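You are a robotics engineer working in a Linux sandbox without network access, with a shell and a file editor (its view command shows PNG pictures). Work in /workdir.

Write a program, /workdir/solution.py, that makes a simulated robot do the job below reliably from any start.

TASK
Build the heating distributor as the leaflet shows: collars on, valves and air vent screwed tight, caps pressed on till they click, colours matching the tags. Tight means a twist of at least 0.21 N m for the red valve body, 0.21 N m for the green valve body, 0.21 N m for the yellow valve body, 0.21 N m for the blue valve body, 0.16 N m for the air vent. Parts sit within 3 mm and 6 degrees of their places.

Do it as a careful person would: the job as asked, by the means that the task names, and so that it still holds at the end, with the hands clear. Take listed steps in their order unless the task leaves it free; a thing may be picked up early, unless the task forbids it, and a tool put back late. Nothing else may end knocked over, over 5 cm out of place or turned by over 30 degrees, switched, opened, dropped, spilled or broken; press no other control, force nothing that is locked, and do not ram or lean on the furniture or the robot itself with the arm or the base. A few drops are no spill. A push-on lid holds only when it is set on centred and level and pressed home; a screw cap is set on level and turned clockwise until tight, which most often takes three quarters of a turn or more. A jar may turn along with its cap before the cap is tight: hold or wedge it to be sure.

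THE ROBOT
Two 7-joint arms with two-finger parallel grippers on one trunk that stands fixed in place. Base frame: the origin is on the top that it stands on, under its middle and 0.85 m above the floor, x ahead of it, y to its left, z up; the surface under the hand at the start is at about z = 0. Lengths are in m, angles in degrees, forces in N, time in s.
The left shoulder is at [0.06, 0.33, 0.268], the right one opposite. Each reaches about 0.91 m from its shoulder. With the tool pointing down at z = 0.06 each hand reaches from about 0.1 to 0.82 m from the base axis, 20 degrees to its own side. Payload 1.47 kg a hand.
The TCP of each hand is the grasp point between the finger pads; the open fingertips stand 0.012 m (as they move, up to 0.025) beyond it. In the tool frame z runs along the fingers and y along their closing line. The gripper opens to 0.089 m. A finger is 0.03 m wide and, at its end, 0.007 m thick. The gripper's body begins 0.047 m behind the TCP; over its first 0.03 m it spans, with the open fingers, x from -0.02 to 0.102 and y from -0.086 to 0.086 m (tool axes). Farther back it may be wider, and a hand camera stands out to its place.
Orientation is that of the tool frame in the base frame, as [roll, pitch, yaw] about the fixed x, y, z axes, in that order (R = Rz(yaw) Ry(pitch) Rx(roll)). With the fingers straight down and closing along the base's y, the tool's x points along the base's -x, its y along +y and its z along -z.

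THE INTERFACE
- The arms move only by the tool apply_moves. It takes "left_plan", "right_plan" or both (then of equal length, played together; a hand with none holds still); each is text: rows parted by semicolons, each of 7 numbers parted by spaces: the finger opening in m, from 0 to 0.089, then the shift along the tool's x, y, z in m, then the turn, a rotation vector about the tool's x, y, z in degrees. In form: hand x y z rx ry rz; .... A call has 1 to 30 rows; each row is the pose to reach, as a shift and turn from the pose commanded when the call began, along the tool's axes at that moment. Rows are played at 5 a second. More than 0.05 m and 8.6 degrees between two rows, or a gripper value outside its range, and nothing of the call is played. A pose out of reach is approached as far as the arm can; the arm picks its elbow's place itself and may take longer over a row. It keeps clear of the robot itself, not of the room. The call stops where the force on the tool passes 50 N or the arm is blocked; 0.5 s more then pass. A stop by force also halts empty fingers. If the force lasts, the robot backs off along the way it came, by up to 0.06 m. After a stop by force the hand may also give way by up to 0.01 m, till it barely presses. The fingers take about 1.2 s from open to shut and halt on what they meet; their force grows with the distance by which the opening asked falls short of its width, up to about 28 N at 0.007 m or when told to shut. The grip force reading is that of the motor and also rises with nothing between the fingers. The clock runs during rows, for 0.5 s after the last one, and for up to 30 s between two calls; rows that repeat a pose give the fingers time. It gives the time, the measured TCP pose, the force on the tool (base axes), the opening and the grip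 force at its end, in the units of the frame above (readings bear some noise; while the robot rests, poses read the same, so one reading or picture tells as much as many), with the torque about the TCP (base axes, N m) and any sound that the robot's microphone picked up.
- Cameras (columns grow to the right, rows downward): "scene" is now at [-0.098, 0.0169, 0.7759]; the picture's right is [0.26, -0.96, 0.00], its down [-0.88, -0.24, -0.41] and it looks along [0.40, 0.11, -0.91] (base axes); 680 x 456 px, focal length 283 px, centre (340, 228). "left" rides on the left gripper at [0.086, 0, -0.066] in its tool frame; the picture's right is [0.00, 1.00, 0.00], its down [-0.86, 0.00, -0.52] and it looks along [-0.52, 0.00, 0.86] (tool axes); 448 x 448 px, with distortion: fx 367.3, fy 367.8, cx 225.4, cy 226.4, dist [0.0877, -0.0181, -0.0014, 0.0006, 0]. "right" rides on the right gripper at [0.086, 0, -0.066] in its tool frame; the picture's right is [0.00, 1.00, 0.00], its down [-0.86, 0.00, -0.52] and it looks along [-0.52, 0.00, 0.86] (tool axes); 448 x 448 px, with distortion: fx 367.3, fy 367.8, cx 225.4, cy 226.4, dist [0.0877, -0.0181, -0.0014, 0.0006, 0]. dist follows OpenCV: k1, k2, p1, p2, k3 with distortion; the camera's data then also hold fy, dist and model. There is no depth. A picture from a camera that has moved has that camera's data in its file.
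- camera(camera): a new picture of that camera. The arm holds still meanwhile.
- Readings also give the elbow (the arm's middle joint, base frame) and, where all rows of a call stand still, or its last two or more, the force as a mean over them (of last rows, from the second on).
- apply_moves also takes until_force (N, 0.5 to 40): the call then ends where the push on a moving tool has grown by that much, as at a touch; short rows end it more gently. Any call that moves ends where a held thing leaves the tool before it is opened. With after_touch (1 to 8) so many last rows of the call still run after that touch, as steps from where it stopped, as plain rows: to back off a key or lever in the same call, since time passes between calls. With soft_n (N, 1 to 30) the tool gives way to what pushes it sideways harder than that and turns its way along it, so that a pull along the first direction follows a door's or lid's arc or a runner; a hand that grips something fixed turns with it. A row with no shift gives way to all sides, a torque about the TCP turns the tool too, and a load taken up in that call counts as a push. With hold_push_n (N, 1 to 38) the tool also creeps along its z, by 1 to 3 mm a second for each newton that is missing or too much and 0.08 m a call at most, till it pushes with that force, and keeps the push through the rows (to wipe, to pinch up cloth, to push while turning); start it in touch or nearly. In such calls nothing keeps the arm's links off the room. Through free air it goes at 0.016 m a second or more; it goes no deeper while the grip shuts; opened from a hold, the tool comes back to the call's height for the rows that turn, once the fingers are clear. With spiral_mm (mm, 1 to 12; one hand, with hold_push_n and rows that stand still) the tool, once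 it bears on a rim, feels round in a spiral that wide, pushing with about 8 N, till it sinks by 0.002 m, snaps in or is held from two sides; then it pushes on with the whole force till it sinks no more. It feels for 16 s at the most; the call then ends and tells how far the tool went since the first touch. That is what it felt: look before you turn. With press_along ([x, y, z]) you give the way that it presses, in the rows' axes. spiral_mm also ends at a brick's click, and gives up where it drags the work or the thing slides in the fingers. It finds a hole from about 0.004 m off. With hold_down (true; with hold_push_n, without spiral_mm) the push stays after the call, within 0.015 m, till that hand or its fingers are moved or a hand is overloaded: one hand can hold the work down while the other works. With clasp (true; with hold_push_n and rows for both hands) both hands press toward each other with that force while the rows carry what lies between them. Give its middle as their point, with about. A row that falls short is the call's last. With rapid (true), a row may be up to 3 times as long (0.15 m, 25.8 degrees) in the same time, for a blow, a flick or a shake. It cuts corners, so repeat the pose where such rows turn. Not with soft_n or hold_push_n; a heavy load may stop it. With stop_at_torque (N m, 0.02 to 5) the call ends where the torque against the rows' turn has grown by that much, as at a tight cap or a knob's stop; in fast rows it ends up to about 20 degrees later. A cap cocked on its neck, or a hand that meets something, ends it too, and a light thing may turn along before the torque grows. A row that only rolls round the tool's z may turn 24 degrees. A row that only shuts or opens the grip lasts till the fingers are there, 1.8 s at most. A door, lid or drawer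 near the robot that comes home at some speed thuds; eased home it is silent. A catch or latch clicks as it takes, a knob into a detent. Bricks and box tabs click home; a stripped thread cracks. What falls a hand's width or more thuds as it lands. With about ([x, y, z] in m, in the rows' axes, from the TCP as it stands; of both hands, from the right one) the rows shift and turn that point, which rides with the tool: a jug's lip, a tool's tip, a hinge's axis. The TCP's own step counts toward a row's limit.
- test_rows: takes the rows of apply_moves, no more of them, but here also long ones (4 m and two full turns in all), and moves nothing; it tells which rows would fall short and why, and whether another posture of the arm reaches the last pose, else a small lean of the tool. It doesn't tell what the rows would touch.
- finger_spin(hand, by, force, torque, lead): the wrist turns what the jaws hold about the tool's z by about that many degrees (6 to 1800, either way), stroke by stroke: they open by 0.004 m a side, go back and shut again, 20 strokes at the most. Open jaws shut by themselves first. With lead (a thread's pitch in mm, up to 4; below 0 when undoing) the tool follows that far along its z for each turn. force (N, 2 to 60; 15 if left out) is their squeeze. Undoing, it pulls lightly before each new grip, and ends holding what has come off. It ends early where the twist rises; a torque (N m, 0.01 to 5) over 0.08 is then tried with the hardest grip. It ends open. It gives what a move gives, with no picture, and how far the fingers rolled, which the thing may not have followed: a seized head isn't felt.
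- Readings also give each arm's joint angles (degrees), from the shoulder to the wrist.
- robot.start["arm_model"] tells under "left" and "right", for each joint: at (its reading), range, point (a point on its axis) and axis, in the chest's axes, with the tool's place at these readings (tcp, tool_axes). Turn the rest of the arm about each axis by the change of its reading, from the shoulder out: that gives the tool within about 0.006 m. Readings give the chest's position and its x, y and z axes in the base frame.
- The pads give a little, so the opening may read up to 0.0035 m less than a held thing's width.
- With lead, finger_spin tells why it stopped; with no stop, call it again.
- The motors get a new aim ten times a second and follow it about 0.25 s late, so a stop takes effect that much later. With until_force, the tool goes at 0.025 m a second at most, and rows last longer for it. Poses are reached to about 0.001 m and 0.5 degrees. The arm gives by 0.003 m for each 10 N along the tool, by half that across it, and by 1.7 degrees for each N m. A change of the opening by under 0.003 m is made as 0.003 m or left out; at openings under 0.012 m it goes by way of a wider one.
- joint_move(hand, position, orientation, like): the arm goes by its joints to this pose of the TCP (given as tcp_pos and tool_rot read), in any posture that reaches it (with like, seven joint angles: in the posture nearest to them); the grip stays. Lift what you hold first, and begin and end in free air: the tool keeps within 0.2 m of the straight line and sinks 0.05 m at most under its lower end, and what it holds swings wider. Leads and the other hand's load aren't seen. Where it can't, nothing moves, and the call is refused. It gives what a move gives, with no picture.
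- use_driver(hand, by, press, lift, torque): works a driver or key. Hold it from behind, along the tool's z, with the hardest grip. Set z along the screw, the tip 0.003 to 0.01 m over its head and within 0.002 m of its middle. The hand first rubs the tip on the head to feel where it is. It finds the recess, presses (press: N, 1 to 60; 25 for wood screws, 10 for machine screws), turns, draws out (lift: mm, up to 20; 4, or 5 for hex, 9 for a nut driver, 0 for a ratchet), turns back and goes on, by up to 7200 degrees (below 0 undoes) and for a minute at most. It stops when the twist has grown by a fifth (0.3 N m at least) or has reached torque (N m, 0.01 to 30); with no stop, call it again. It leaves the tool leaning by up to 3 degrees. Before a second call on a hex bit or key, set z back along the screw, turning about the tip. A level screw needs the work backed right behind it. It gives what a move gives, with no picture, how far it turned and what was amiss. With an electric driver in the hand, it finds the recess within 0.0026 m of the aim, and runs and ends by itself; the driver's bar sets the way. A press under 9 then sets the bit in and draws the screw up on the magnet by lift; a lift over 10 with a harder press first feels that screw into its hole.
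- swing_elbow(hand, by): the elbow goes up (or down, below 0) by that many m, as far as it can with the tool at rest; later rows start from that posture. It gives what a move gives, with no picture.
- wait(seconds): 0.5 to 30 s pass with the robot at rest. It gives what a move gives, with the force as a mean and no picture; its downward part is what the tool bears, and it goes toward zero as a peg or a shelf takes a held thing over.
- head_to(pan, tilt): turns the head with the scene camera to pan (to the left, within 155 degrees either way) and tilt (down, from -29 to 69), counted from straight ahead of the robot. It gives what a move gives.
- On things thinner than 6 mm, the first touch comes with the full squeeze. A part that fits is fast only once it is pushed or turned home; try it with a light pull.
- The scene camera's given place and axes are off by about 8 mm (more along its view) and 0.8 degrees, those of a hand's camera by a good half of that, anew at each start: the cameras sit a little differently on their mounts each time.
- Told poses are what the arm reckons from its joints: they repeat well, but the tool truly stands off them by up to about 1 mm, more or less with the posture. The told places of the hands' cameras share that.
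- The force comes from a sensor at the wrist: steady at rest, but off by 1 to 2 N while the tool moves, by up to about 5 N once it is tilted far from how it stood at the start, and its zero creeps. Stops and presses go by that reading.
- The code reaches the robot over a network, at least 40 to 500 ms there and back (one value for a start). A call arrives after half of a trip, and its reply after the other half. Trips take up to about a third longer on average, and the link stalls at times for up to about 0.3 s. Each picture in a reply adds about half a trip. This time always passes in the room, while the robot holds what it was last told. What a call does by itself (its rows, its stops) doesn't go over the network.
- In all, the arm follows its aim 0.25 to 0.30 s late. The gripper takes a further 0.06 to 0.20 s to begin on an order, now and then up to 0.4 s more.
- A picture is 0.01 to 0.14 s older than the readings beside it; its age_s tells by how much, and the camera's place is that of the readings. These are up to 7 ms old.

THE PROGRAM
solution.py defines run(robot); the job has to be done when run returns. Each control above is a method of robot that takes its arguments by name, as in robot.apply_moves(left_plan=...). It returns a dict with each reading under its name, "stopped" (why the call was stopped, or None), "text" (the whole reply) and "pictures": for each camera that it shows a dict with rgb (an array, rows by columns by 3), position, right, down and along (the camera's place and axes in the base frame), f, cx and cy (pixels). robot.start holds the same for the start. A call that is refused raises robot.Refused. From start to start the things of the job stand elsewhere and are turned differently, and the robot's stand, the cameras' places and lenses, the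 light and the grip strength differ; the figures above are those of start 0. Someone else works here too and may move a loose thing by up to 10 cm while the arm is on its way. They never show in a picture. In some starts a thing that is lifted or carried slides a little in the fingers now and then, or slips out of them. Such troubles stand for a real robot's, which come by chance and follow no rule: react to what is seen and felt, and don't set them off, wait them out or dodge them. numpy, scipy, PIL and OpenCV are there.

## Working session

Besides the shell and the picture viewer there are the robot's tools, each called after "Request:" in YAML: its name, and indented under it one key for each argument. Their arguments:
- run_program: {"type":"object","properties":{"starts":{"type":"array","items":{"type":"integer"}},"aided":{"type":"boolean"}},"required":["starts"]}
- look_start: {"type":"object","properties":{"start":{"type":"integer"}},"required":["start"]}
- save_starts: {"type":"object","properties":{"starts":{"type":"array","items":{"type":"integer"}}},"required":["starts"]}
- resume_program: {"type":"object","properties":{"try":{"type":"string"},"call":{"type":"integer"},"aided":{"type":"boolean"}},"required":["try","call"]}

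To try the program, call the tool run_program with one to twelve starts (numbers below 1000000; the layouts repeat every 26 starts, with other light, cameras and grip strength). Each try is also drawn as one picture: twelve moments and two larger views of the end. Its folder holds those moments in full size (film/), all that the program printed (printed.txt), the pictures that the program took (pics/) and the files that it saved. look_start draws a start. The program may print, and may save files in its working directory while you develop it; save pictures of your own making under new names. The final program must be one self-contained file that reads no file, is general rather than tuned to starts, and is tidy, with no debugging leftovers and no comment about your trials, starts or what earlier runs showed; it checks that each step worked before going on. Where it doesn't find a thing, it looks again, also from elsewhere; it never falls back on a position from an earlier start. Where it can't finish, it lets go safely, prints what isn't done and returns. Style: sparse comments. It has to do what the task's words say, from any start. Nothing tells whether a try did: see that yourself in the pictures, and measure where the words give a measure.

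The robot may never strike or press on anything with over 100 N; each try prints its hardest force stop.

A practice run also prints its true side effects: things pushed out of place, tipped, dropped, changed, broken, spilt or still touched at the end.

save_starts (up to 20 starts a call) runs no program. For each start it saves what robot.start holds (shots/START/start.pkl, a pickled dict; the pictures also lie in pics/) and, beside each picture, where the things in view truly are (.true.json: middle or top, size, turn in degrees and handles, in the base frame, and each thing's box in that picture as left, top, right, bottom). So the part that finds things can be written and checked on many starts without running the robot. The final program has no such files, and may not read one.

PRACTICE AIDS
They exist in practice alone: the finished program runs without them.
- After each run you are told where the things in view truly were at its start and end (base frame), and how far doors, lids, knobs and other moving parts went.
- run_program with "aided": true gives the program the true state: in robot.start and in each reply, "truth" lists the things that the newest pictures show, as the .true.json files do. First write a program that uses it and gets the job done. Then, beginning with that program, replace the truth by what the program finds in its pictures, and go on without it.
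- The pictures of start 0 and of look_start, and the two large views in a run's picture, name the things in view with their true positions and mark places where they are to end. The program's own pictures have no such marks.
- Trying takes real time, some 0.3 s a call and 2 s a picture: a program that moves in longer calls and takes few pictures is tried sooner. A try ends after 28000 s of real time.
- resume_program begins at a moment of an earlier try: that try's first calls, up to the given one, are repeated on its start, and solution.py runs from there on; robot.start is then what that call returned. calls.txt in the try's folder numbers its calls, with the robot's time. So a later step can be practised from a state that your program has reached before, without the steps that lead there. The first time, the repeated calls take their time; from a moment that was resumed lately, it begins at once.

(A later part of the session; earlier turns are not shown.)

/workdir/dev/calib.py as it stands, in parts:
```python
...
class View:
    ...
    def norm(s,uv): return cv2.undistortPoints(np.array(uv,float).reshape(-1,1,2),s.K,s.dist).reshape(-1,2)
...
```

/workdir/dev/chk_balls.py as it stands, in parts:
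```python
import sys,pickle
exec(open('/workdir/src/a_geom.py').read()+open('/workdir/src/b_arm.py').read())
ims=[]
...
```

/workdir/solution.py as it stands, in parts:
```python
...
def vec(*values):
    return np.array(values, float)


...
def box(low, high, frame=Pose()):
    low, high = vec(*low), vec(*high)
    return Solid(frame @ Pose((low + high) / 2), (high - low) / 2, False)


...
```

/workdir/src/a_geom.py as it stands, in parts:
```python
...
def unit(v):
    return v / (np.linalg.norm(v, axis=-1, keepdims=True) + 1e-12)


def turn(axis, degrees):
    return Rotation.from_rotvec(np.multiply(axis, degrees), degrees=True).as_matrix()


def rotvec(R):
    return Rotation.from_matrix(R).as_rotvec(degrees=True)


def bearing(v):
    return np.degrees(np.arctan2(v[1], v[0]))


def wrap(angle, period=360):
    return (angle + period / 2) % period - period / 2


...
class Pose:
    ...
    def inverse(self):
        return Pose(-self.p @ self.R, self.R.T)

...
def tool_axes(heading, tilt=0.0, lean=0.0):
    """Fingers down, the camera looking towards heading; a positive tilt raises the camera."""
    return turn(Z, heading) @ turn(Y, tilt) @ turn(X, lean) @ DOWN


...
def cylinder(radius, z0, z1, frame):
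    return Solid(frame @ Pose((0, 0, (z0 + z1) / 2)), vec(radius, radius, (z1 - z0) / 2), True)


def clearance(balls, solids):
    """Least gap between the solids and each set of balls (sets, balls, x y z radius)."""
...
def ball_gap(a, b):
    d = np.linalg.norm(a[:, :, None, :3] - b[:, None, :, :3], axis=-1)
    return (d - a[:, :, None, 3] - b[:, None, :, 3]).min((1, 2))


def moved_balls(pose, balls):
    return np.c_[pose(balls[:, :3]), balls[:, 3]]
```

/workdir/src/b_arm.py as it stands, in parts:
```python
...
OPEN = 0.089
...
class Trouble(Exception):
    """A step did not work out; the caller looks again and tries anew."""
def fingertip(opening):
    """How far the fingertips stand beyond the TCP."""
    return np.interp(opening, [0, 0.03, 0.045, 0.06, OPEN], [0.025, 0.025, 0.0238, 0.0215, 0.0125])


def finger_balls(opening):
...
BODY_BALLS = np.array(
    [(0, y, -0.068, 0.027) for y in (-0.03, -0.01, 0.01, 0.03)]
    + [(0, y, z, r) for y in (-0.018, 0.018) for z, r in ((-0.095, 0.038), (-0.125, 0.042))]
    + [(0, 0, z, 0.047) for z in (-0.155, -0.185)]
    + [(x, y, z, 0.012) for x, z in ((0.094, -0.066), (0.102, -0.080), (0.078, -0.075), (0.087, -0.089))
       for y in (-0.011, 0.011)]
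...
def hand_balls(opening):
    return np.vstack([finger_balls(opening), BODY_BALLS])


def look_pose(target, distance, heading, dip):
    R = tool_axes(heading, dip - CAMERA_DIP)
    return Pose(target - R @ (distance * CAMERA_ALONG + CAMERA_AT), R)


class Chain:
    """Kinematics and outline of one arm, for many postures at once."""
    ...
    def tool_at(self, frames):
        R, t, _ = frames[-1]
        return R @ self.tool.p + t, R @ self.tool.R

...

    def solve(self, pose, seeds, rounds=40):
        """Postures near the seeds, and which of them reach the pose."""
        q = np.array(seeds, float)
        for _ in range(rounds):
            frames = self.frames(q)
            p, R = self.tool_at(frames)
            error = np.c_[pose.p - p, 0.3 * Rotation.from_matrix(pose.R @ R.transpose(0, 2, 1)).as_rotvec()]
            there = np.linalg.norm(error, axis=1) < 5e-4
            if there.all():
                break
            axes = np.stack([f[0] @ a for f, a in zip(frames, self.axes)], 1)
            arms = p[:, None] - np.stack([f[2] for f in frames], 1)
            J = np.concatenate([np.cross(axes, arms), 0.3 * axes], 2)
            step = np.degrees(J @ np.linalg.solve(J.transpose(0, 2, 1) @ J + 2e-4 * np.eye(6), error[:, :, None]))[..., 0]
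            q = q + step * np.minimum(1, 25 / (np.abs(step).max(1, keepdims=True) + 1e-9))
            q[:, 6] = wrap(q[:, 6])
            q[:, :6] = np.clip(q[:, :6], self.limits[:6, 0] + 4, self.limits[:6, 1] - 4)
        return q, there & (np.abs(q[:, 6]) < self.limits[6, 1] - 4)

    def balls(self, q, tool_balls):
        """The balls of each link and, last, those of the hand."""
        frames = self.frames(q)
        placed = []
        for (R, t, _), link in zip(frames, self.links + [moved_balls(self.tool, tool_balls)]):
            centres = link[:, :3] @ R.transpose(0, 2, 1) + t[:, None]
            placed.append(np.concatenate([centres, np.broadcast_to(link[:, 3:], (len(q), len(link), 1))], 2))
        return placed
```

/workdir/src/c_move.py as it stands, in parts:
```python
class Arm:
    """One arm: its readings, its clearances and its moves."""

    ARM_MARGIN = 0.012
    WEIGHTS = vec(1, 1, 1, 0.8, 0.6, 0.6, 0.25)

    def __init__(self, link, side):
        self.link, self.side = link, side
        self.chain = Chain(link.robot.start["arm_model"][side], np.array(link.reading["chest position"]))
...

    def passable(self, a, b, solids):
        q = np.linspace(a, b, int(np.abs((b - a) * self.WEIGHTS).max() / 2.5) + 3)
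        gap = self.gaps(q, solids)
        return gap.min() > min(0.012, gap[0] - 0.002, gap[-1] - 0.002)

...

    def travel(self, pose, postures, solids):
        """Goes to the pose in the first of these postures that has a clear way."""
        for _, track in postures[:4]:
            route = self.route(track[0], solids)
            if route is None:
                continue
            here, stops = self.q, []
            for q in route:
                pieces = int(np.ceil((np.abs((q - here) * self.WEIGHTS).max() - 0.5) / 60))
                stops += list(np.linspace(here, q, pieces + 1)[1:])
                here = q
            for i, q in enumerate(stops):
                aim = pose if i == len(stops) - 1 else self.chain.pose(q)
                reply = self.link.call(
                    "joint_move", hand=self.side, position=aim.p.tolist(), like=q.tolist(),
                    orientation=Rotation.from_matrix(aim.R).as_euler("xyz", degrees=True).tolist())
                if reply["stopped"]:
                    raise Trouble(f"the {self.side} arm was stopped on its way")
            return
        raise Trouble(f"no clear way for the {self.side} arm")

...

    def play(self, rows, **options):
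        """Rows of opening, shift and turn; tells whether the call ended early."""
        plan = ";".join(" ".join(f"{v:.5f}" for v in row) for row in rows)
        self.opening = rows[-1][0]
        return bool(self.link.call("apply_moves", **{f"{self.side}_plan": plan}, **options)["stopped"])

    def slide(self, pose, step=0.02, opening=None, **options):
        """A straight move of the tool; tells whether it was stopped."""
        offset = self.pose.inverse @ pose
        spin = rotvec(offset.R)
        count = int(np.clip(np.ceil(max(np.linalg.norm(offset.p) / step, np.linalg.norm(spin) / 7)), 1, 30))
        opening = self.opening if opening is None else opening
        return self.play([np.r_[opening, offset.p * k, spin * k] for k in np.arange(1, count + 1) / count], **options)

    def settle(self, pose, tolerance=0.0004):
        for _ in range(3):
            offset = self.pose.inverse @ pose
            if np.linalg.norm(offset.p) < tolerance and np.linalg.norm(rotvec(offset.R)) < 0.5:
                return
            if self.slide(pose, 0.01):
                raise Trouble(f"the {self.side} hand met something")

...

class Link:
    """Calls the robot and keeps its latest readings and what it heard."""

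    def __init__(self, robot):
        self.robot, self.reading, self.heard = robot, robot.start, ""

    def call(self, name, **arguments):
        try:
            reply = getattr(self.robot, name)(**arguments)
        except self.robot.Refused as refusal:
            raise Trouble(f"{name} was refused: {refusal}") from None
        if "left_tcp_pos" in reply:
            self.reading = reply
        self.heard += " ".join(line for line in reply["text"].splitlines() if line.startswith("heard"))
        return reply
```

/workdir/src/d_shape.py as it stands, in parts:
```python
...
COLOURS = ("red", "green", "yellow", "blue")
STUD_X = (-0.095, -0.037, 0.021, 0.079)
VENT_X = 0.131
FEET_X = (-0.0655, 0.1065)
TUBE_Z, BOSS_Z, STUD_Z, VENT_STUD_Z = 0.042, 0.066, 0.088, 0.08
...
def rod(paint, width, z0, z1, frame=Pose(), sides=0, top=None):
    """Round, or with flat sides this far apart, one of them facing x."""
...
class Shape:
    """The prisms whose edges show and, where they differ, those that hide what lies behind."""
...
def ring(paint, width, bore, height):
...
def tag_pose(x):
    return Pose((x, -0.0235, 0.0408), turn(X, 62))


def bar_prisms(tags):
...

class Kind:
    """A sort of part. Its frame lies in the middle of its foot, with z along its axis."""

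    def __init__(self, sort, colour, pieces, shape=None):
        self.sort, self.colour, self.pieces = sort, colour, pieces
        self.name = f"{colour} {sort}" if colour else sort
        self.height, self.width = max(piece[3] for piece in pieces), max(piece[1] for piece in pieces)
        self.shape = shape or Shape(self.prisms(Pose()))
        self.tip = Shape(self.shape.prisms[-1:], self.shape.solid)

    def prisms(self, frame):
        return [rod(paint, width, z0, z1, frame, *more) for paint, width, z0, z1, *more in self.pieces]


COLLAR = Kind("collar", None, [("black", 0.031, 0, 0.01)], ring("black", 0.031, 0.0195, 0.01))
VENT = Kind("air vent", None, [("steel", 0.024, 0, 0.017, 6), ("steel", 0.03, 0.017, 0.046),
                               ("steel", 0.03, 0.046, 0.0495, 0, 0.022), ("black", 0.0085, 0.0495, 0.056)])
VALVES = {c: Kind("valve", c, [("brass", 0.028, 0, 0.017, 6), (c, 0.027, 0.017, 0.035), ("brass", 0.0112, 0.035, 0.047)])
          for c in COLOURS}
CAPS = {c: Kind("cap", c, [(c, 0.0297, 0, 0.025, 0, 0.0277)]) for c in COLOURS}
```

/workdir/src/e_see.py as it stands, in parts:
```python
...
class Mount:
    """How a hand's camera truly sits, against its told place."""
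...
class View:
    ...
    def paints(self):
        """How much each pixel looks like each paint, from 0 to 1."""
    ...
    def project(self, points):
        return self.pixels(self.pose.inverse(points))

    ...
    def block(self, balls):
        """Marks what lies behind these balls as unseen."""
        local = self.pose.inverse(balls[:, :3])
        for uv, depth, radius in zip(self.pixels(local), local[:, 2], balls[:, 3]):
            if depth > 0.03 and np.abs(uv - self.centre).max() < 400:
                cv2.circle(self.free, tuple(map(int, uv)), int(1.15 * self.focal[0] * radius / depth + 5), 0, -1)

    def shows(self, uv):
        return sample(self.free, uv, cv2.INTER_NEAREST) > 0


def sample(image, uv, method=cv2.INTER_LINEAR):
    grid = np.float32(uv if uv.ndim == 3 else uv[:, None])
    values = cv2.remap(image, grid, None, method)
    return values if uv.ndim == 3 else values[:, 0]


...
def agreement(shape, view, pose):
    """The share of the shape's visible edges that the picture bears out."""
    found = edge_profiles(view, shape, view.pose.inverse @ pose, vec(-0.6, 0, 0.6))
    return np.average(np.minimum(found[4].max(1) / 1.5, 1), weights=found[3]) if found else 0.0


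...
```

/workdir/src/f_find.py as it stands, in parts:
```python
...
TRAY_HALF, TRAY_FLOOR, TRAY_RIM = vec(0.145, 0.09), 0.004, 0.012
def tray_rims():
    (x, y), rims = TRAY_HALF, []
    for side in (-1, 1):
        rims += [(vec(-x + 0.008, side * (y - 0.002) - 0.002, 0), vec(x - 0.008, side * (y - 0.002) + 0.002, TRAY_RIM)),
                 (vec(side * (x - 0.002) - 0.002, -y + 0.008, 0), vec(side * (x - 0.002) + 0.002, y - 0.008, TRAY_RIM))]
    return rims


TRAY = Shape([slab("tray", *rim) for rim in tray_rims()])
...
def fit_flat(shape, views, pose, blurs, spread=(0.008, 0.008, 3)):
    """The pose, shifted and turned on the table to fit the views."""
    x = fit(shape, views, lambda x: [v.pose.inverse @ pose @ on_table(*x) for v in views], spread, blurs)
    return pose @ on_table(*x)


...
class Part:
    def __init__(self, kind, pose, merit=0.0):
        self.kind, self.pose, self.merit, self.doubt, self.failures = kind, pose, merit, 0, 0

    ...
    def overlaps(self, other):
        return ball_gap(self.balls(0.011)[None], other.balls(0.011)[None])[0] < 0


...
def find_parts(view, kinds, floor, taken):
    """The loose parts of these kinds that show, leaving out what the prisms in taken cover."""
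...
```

```bash
cd /workdir && python3 - <<'E'
s=open('src/b_arm.py').read()
a=s.index("    def solve(self, pose, seeds, rounds=40):");b=s.index("    def balls(self, q, tool_balls):")
s=s[:a]+'''    def solve(self, pose, seeds, rounds=40):
        """Postures near the seeds, and which of them reach the pose (one for all, or one for each)."""
        q = np.array(seeds, float)
        aim_p, aim_R = np.broadcast_to(pose.p, (len(q), 3)), np.broadcast_to(pose.R, (len(q), 3, 3))
        off = np.ones(len(q), bool)
        for _ in range(rounds):
            rows = np.flatnonzero(off)
            frames = self.frames(q[rows])
            p, R = self.tool_at(frames)
            error = np.c_[aim_p[rows] - p, 0.3 * Rotation.from_matrix(aim_R[rows] @ R.transpose(0, 2, 1)).as_rotvec()]
            off[rows] = np.linalg.norm(error, axis=1) > 5e-4
            if not off.any():
                break
            axes = np.stack([f[0] @ a for f, a in zip(frames, self.axes)], 1)
            arms = p[:, None] - np.stack([f[2] for f in frames], 1)
            J = np.concatenate([np.cross(axes, arms), 0.3 * axes], 2)
            step = np.degrees(J @ np.linalg.solve(J.transpose(0, 2, 1) @ J + 2e-4 * np.eye(6), error[:, :, None]))[..., 0]
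            q[rows] += step * np.minimum(1, 25 / (np.abs(step).max(1, keepdims=True) + 1e-9))
            q[:, 6] = wrap(q[:, 6])
            q[:, :6] = np.clip(q[:, :6], self.limits[:6, 0] + 4, self.limits[:6, 1] - 4)
        return q, ~off & (np.abs(q[:, 6]) < self.limits[6, 1] - 4)

'''+s[b:]
s=s.replace('''def look_pose(''','''def hand_room(poses, opening, solids):
    """The hand's least gap to the solids and to the table, at each pose."""
    hand = hand_balls(opening)
    balls = np.array([moved_balls(pose, hand) for pose in poses])
    bulk = balls[:, hand[:, 3] > 0.01]
    return np.minimum(clearance(balls, solids), (bulk[..., 2] - bulk[..., 3]).min(1) - 0.008)


def backed(pose, z):
    """The tool drawn back along its fingers to this height."""
    return pose + pose.axis * (z - pose.p[2]) / pose.axis[2]


def look_pose(''')
open('src/b_arm.py','w').write(s)

s=open('src/c_move.py').read()
a=s.index("class Arm:");b=s.index("    def passable(")
s='''Way = namedtuple("Way", "cost index pose posture")


class Arm:
    """One arm: its readings, its clearances and its moves."""

    WEIGHTS = vec(1, 1, 1, 0.8, 0.6, 0.6, 0.25)

    def __init__(self, link, side):
        self.link, self.side = link, side
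        self.chain = Chain(link.robot.start["arm_model"][side], np.array(link.reading["chest position"]))
        self.opening, self.mount = OPEN, Mount()
        self.held = self.other = None
        self.random = np.random.default_rng(0)

    def read(self, name):
        return np.array(self.link.reading[f"{self.side}_{name}"], float)

    @property
    def pose(self):
        return Pose(self.read("tcp_pos"), Rotation.from_euler("xyz", self.read("tool_rot"), degrees=True).as_matrix())

    @property
    def q(self):
        q, there = self.chain.solve(self.pose, [self.read("joint angles")], 4)
        return q[0] if there[0] else self.read("joint angles")

    @property
    def balls(self):
        return np.concatenate(self.chain.balls(self.read("joint angles")[None], BODY_BALLS), 1)

    @property
    def load(self):
        return self.held.balls(0.016) if self.held else np.zeros((0, 4))

    def gaps(self, q, solids, hand=True):
        """Room to spare in each posture: to the solids, the table, the other arm and the arm itself."""
        tool = np.vstack([hand_balls(float(self.read("opening"))), self.load])
        links = self.chain.balls(q, np.vstack([BODY_BALLS, tool[::4]]))
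        arm = np.concatenate(links[1:6], 1)
        gaps = [clearance(arm, solids) - 0.012, (arm[..., 2] - arm[..., 3]).min(1) - 0.025,
                ball_gap(np.concatenate(links[4:], 1), np.concatenate(links[:2], 1)) - 0.008,
                ball_gap(np.concatenate([arm, links[6]], 1), self.other.balls) - 0.03]
        if hand:
            gaps.append(clearance(self.chain.balls(q, tool)[6], solids))
        return np.min(gaps, 0)

    def awkwardness(self, q):
        slack = np.minimum(q - self.chain.limits[:, 0], self.chain.limits[:, 1] - q)
        return (2 * np.maximum(18 - slack, 0).sum(1) + 2 * np.maximum(20 - q[:, 5], 0)
                + np.maximum(np.abs(q[:, [1, 2, 4]]) - (70, 70, 80), 0).sum(1))

    def ways(self, paths, solids, aloft, tolls=0):
        """Clear ways to run through one of these short paths of poses, cheapest first.

        The first pose of a path has to be clear of aloft, the others of solids."""
        if not paths:
            return []
        near, tries = self.q, int(np.clip(400 // len(paths), 5, 20))
        index = np.repeat(np.arange(len(paths)), tries)
        q = vec(0, -35, 0, 120, 0, 85, 0) + np.outer(self.random.uniform(-75, 75, len(index)), (1, 0, -0.8, 0, -0.5, 0, 0))
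        q += self.random.normal(size=q.shape) * (10, 20, 10, 10, 15, 10, 80)
        q[:, 0] += vec(*(bearing(path[0].p - self.chain.shoulder) for path in paths))[index] * self.chain.axes[0, 2]
        q[::tries], track = near, []
        for poses in zip(*paths):
            aim = Pose(vec(*(pose.p for pose in poses))[index], vec(*(pose.R for pose in poses))[index])
            solved, there = self.chain.solve(aim, q)
            if track:
                there &= np.abs(solved - q).max(1) < 70
            if not there.any():
                return []
            track, index, q = [t[there] for t in track + [solved]], index[there], solved[there]
        cost = (np.linalg.norm((track[0] - near) * self.WEIGHTS, axis=1) * 0.3 + np.broadcast_to(tolls, len(paths))[index]
                + np.max([self.awkwardness(q) for q in track], 0))
        ways = []
        for rows in np.array_split(np.argsort(cost), len(cost) // 60 + 1):
            gap = np.min([self.gaps(q[rows], solids, hand=False) for q in track], 0)
            free = (gap > 0) & (self.gaps(track[0][rows], aloft) > 0)
            ways += [Way(cost[i] + 2500 * max(0.025 - g, 0), index[i], paths[index[i]][0], track[0][i])
                     for i, g in zip(rows[free], gap[free])]
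            if len(ways) >= 25:
                break
        return sorted(ways, key=lambda way: way.cost)

'''+s[b:]
a=s.index("    def travel(");b=s.index("    def play(")
s=s[:a]+'''    def travel(self, ways, solids):
        """Goes to the start of the first way that can be got to, and returns that way."""
        for way in ways[:3] + ways[3::5]:
            route = self.route(way.posture, solids)
            if route is None:
                continue
            here, stops = self.q, []
            for q in route:
                pieces = int(np.ceil((np.abs((q - here) * self.WEIGHTS).max() - 0.5) / 60))
                stops += list(np.linspace(here, q, pieces + 1)[1:])
                here = q
            for i, q in enumerate(stops):
                aim = way.pose if i == len(stops) - 1 else self.chain.pose(q)
                reply = self.link.call(
                    "joint_move", hand=self.side, position=aim.p.tolist(), like=q.tolist(),
                    orientation=Rotation.from_matrix(aim.R).as_euler("xyz", degrees=True).tolist())
                if reply["stopped"]:
                    raise Trouble(f"the {self.side} arm was stopped on its way")
            return way
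        raise Trouble(f"no clear way for the {self.side} arm")

    def go(self, poses, solids):
        return self.travel(self.ways([[pose] for pose in poses], solids, solids), solids)

'''+s[b:]
a=s.index("    def settle(");b=s.index("class Link:")
s=s[:a]+'''    def settle(self, pose, opening=None):
        for attempt in range(3):
            offset = self.pose.inverse @ pose
            if np.linalg.norm(offset.p) < 0.0004 and np.linalg.norm(rotvec(offset.R)) < 0.5 and (attempt or opening is None):
                return
            if self.slide(pose, 0.015, opening):
                raise Trouble(f"the {self.side} hand met something")

    def feel(self, point, slow, force):
        """A straight move that ends at a touch, slowly over its last stretch; tells whether it touched."""
        shift = self.pose.inverse(point)
        length = np.linalg.norm(shift)
        slow = min(slow, length)
        steps = np.r_[np.linspace(0, length - slow, int(np.ceil((length - slow) / 0.03)) + 1)[1:],
                      np.linspace(length - slow, length, int(np.clip(np.ceil(slow / 0.002), 1, 22)) + 1)[1:]]
        return self.play([np.r_[self.opening, unit(shift) * step, 0, 0, 0] for step in steps], until_force=force)

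    def rise(self, z):
        pose = self.pose
        if pose.p[2] < z - 0.002 and self.slide(pose + (z - pose.p[2]) * Z, 0.025):
            raise Trouble(f"the {self.side} hand was stopped as it rose")

    def roll(self, degrees, step=23, **options):
        angles = np.linspace(0, degrees, int(np.ceil(abs(degrees) / step)) + 1)[1:]
        return self.play([(self.opening, 0, 0, 0, 0, 0, angle) for angle in angles], **options)

    def grip(self, opening):
        self.play([np.r_[opening, np.zeros(6)]])

    def look(self):
        view = View(self.link.call("camera", camera=self.side)["pictures"][self.side], self.mount)
        view.block(np.vstack([moved_balls(self.pose, finger_balls(float(self.read("opening")))), self.other.balls[0], self.chain.links[0]]))
        return view


'''+s[b:]
open('src/c_move.py','w').write(s)
E
cat > src/g_bench.py <<'E'
# ---------------------------------------------------------------- what is known of the bench

# Keep-out zones of the workplace: the things along the back, the wall, the camera's pole and the shelves overhead.
ROOM = [box((0.42, -2, 0), (1, 2, 0.1)), box((0.47, -2, 0), (1, 2, 0.27)), box((0.6, -2, 0), (1, 2, 1)),
        cylinder(0.06, 0, 0.85, Pose((-0.02, 0, 0))), box((0, 0.3, 0.69), (1, 2, 1)), box((0.38, -2, 0.87), (1, 2, 1))]
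LEAFLET_Z, CLEAR_Z, HOVER_Z, CARRY_Z = 0.275, 0.138, 0.175, 0.195
EMPTY, SET_ON, DONE = range(3)


class Seat:
    """A place on the bar, with the heights of the part's foot: entering, set on and home."""

    def __init__(self, kind, x, entry, start, home):
        self.kind, self.x, self.entry, self.start, self.home = kind, x, entry, start, home
        self.state, self.z, self.misses = EMPTY, start, 0

    @property
    def pose(self):
        return Pose((self.x, 0, self.z))


def leaflet_steps(tags):
    return [[Seat(COLLAR, x, STUD_Z, BOSS_Z, BOSS_Z) for x in STUD_X],
            [Seat(VALVES[tag], x, STUD_Z, 0.082, 0.076) for x, tag in zip(STUD_X, tags)],
            [Seat(VENT, VENT_X, VENT_STUD_Z, 0.072, 0.0653)],
            [Seat(CAPS[tag], x, 0.123, 0.113, 0.1105) for x, tag in zip(STUD_X, tags)]]


def read_tags(bar, views):
    """The tags' colours from the inlet on, and the lead of that reading over the next best."""
    patch = np.array([(x, y, 0) for x in np.linspace(-0.016, 0.016, 9) for y in np.linspace(-0.009, 0.009, 7)])
    votes, weights = np.zeros((4, 4)), np.full(4, 0.1)
    for view, (i, x) in product(views, enumerate(STUD_X)):
        tag = bar @ tag_pose(x)
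        facing, uv = unit(view.pose.p - tag.p) @ tag.axis, view.project(tag(patch))
        if facing > 0.3 and view.shows(uv).all():
            votes[i] += [facing * sample(view.paints[colour], uv).mean() for colour in COLOURS]
            weights[i] += facing
    ranked = sorted((sum(votes[i, c] / weights[i] for i, c in enumerate(order)), order) for order in permutations(range(4)))
    return [COLOURS[c] for c in ranked[-1][1]], ranked[-1][0] - ranked[-2][0]


class Bench:
    def __init__(self):
        self.bar, self.tags = None, COLOURS
        self.trays, self.parts, self.seats = [], [], []

    @property
    def shape(self):
        """The bar with what is on it; the flats of what is screwed on may face anywhere."""
        prisms = bar_prisms(self.tags)
        for seat in self.seats:
            if seat.state != EMPTY:
                prisms += seat.kind.prisms(seat.pose)
        return Shape(prisms)

    @property
    def leaflet(self):
        """The leaflet leans back beyond the tray on the right."""
        edge = min(tray(TRAY.points)[:, 1].min() for tray in self.trays) - 0.008
        return box((0, edge - 0.47, 0), (0.2, edge, 0.36), Pose((0.15, 0, 0), turn(Y, 36)))

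    @property
    def aloft(self):
        """What the arms keep clear of on their way."""
        if not self.trays:
            return ROOM + [box((0.14, -2, 0), (1, 2, LEAFLET_Z))]
        return ROOM + [self.leaflet, box((0, -2, 0), (1, 2, CLEAR_Z))]

    def solids(self, *without):
        solids = ROOM + [self.leaflet] + [box(*rim, tray) for tray in self.trays for rim in tray_rims()]
        solids += [box((-0.156, -0.031, 0), (0.156, 0.049, 0.053), self.bar), box((-0.156, -0.018, 0), (0.156, 0.018, BOSS_Z), self.bar)]
        solids += [box((x - 0.011, -0.065, 0), (x + 0.011, 0.065, 0.003), self.bar) for x in FEET_X]
        solids += [cylinder(0.009, BOSS_Z, STUD_Z, self.bar @ Pose((x, 0, 0))) for x in (*STUD_X, VENT_X) if x not in without]
        mounted = [Part(s.kind, self.bar @ s.pose) for s in self.seats if s.state != EMPTY and s.x not in without]
        return solids + [solid for part in self.parts + mounted if part not in without for solid in part.solids()]

    def floor(self, point):
        return TRAY_FLOOR if any((np.abs(tray.inverse(point)[:2]) < TRAY_HALF).all() for tray in self.trays) else 0.0

    def wanted(self, kind):
        return sum(seat.kind is kind and seat.state == EMPTY for seat in self.seats)

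    def follow_bar(self, view):
        """Brings the bar's place up to date; tells whether it was found about where it stood."""
        shape, fits = self.shape, []
        for shift in (0, -0.058, 0.058):
            pose = fit_flat(shape, [view], self.bar @ Pose((shift, 0, 0)), (9, 6, 4, 2.5, 1.5, 1))
            fits.append((agreement(shape, view, pose) - 0.04 * bool(shift), pose))
        quality, pose = max(fits, key=lambda entry: entry[0])
        print("   bar", np.round([f[0] for f in fits], 2), "moved", (1000 * self.bar.inverse(pose.p)[:2]).round(1), file=LOG)  #dbg
        if quality > 0.45:
            self.bar = pose
        return quality > 0.45

    def follow_trays(self, view):
        for i, tray in enumerate(self.trays):
            if view.shows(view.project(tray(TRAY.points))).mean() > 0.3:
                pose = fit_flat(TRAY, [view], tray, (4, 2.5, 1.5), (0.003, 0.003, 1))
                if agreement(TRAY, view, pose) > 0.55:
                    self.trays[i] = pose

    def note(self, view, kinds=None):
        """Brings the loose parts up to date, and returns those that this view shows."""
        kinds = kinds or list(dict.fromkeys(seat.kind for seat in self.seats if seat.state == EMPTY))
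        covered = [self.bar(prism.corners) for prism in self.shape.solid]
        seen = [part for part in find_parts(view, kinds, self.floor, covered)
                if clearance(part.balls(0)[None], [self.leaflet])[0] > 0]
        for part in seen:
            part.merit += 0.5 * (0.4 - np.linalg.norm(part.middle - view.pose.p)) - 0.15 * (not view.mount.measured)
        for part in self.parts:
            around = part.middle + 0.03 * vec(X, -X, Y, -Y)
            if view.shows(view.project(around)).all() and not any(part.overlaps(s) and s.kind is part.kind for s in seen):
                part.merit -= 0.3
        for part in seen:
            rivals = [old for old in self.parts if old.overlaps(part)]
            part.failures = max([old.failures for old in rivals if old.kind is part.kind], default=0)
            if all(old.merit < part.merit + 0.2 for old in rivals):
                self.parts = [old for old in self.parts if old not in rivals] + [part]
        kept = []
        for part in sorted(self.parts, key=lambda part: -part.merit):
            if part.merit > (-0.2 if sum(k.kind is part.kind for k in kept) < self.wanted(part.kind) else 0.2):
                kept.append(part)
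        self.parts = kept
        return seen

    def forget(self, part):
        self.parts = [old for old in self.parts if not old.overlaps(part)]

    def free_spots(self):
        ends = [tray(TRAY.points)[:, 1] for tray in self.trays]
        grid = vec(*((x, y, 0.01, 0.034) for x in np.arange(0.17, 0.37, 0.025) for y in np.arange(np.min(ends), np.max(ends), 0.025)))
        gap = clearance(grid[:, None], self.solids())
        return [(vec(x, y, self.floor(vec(x, y, 0))), g) for (x, y, _, _), g in zip(grid, gap) if g > 0]


# ---------------------------------------------------------------- grasps

Grasp = namedtuple("Grasp", "pose width toll flips opening room", defaults=(None, None))


def pinch(point, lowest, width, heading, tilt):
    """The tool's pose with its pads on the point and their lowest corner at this height."""
    R = tool_axes(heading, tilt)
    depth = (point[2] - lowest - 0.015 * abs(R[2, 0])) / -R[2, 2]
    return Pose(point + R[:, 2] * (depth - fingertip(width)), R)


def grasps(part):
    """The ways to take a part, each with a toll for what makes it second best."""
    kind, axis, middle = part.kind, part.pose.axis, part.middle
    if abs(axis[2]) > 0.7:
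        foot = middle - kind.height / 2 * Z
        point, lowest = foot + (kind.hold + min(0.008, kind.height / 2)) * Z, foot[2] + kind.hold
        tilts = {0: 0, 12: 25, -12: 25} if kind is COLLAR else {0: 0, 12: 25, -12: 25, 24: 35, -24: 35}
        for heading, tilt in product(range(0, 360, 10), tilts):
            flips = axis[2] < 0 and tilt == -24
            toll = tilts[tilt] * (3 if kind.pitch else 1) if axis[2] > 0 else 100 * (not flips)
            yield Grasp(pinch(point, lowest, kind.girth, heading, tilt), kind.girth, toll, flips)
        return
    floor = middle[2] - kind.width / 2
    for lowest, shift in product((0.002, 0.0095), (0, -0.006, 0.006, 0.012)):
        point, toll = part.pose((0, 0, 0.47 * kind.height + shift)), 1500 * abs(shift) + 3000 * (lowest - 0.002)
        width = 0.0323 if kind.sort == "valve" else kind.girth
        if lowest < 0.005:
            for tilt in (-28, -23):
                yield Grasp(pinch(point, floor + lowest, width, bearing(-axis), tilt), width, toll + (28 + tilt), True)
        for way, tilt in product((axis, -axis), (0, 15, -15) if lowest < 0.005 else (0,)):
            yield Grasp(pinch(point, floor + lowest, width, bearing(way), tilt), width, toll + 110 + abs(tilt), False)
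    for lowest, side in product((0.002, 0.0095), (-90, 90)):
        yield Grasp(pinch(middle, floor + lowest, kind.height, bearing(axis) + side, 0), kind.height, 170 + 3000 * lowest, False)


def clear_grasps(part, solids, least):
    """The grasps that leave the hand this much room, each with the best opening to come in with."""
    near = [s for s in solids if clearance(np.r_[part.middle, 0.2][None, None], [s])[0] < 0]
    options, found = list(grasps(part)), []
    for width in {grasp.width for grasp in options}:
        alike = [grasp for grasp in options if grasp.width == width]
        ends = [grasp.pose for grasp in alike]
        entries = [pose + -back * pose.axis for pose in ends for back in (0, 0.008, 0.018, 0.035, 0.06, 0.1)]
        plays = vec(0.002, 0.0035, 0.005, 0.007)
        room = vec(*(hand_room(entries, width + 2 * play, near).reshape(len(alike), -1).min(1) for play in plays))
        room = np.minimum(room, hand_room(ends, width, near))
        for grasp, gaps in zip(alike, room.T):
            best = np.argmax(np.minimum(gaps, plays) + 0.01 * plays)
            margin = min(gaps[best], plays[best])
            if margin > least:
                toll = grasp.toll + 4000 * (0.007 - margin) + 20000 * max(0.003 - margin, 0)
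                found.append(grasp._replace(toll=toll, opening=width + 2 * plays[best], room=margin))
    return sorted(found, key=lambda grasp: grasp.toll)
E
python3 - <<'E'
s=open('/workdir/src/d_shape.py').read()
a=s.index("class Kind:")
s=s[:a]+'''class Kind:
    """A sort of part. Its frame lies in the middle of its foot, with z along its axis.

    The fingers take it from the height hold upwards, where it is girth wide."""

    def __init__(self, sort, colour, pieces, hold, girth, pitch=0, tight=0, shape=None):
        self.sort, self.colour, self.pieces = sort, colour, pieces
        self.hold, self.girth, self.pitch, self.tight = hold, girth, pitch, tight
        self.name = f"{colour} {sort}" if colour else sort
        self.height, self.width = max(piece[3] for piece in pieces), max(piece[1] for piece in pieces)
        self.shape = shape or Shape(self.prisms(Pose()))
        self.tip = Shape(self.shape.prisms[-1:], self.shape.solid)

    def prisms(self, frame):
        return [rod(paint, width, z0, z1, frame, *more) for paint, width, z0, z1, *more in self.pieces]


COLLAR = Kind("collar", None, [("black", 0.031, 0, 0.01)], 0.0015, 0.031, shape=ring("black", 0.031, 0.0195, 0.01))
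VENT = Kind("air vent", None, [("steel", 0.024, 0, 0.017, 6), ("steel", 0.03, 0.017, 0.046), ("steel", 0.03, 0.046, 0.0495, 0, 0.022),
                               ("black", 0.0085, 0.0495, 0.056)], 0.026, 0.03, 0.002, 0.16)
VALVES = {c: Kind("valve", c, [("brass", 0.028, 0, 0.017, 6), (c, 0.027, 0.017, 0.035), ("brass", 0.0112, 0.035, 0.047)],
                  0.02, 0.027, 0.002, 0.21) for c in COLOURS}
CAPS = {c: Kind("cap", c, [(c, 0.0297, 0, 0.025, 0, 0.0277)], 0.0095, 0.0297) for c in COLOURS}
'''
open('/workdir/src/d_shape.py','w').write(s)
s=open('/workdir/src/f_find.py').read()
s=s.replace("self.kind, self.pose, self.merit, self.doubt, self.failures = kind, pose, merit, 0, 0","self.kind, self.pose, self.merit, self.failures = kind, pose, merit, 0")
open('/workdir/src/f_find.py','w').write(s)
E
grep -h "stopped\|heard" runs/00[78]_start1/printed.txt | cut -c1-330 | head -20; sed -n 1,30p runs/014_start13/log.txt | cut -c1-250
```

```text
touch t 13.1 [0.2407, 0.2095, 0.0243] [179.9, 0.0, -180.0] F [-0.4, -0.5, 1.4] T [0.05, -0.01, 0.01] o 0.0887 0.1 ["stopped in row 8 (left hand): the force on the tool changed by as much as was asked; the commanded pose now lies on the row's line, as far along as th"]
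touch t 19.6 [0.2399, 0.21, 0.0235] [180.0, 0.0, -180.0] F [0.2, -0.2, 0.8] T [0.0, 0.0, -0.01] o 0.0452 0.0 ["stopped in row 7 (left hand): the force on the tool changed by as much as was asked; the commanded pose now lies on the row's line, as far along as th"]
touch t 25.7 [0.2404, 0.2094, 0.0252] [180.0, 0.0, -180.0] F [0.0, 0.2, 0.1] T [-0.05, 0.0, 0.0] o 0.0299 0.0 ["stopped in row 7 (left hand): the force on the tool changed by as much as was asked; the commanded pose now lies on the row's line, as far along as th"]
touch t 31.6 [0.2405, 0.2095, 0.0247] [180.0, 0.0, -180.0] F [0.2, -0.3, 0.3] T [0.02, 0.02, 0.01] o 0.0 21.4 ["stopped in row 7 (left hand): the force on the tool changed by as much as was asked; the commanded pose now lies on the row's line, as far along as th"]
insert t 50.6 [0.2757, 0.083, 0.0931] [-179.9, 0.2, 137.9] F [-0.5, -0.1, 0.9] T [0.01, -0.05, 0.01] o 0.0299 28.2 ["stopped in row 16 (left hand): the force on the tool changed by as much as was asked; the commanded pose now lies on the row's line, as far along as t"]
insert t 71.4 [0.2756, 0.0833, 0.1235] [179.9, 0.0, 138.0] F [0.1, 0.0, 0.7] T [0.01, 0.02, -0.01] o 0.0269 28.0 ["stopped in row 9 (left hand): the force on the tool changed by as much as was asked; the commanded pose now lies on the row's line, as far along as th"]
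finger_spin t 161.5 [0.276, 0.0828, 0.1184] [179.5, 0.0, -176.0] F [-0.4, -0.2, -0.2] T [0.02, -0.05, 0.0] o 0.0408 0.1 ['fingers rolled: 340.0', 'strokes: 4', 'stopped: the twist at the wrist rose to the torque asked for']
finger_spin t 174.6 [0.2763, 0.0828, 0.1183] [179.7, 0.2, 177.6] F [-0.6, -0.1, 0.1] T [0.0, -0.1, -0.01] o 0.0408 0.1 ['fingers rolled: 7.0', 'strokes: 2', 'stopped: the twist at the wrist rose to the torque asked for']
insert t 224.2 [0.275, 0.0826, 0.1479] [180.0, -0.1, 138.0] F [-0.6, -1.1, -0.7] T [-0.04, -0.05, 0.0] o 0.0296 28.1 ["stopped in row 8 (left hand): the force on the tool changed by as much as was asked; the commanded pose now lies on the row's line, as far along as th"]
push30 t 235.9 [0.2768, 0.0807, 0.1364] [-179.9, 0.5, 137.9] F [-8.3, 7.1, 29.8] T [0.13, 0.08, -0.05] o 0.0296 27.8 ['heard: snap']sed: can't read runs/014_start13/log.txt: No such file or directory
```

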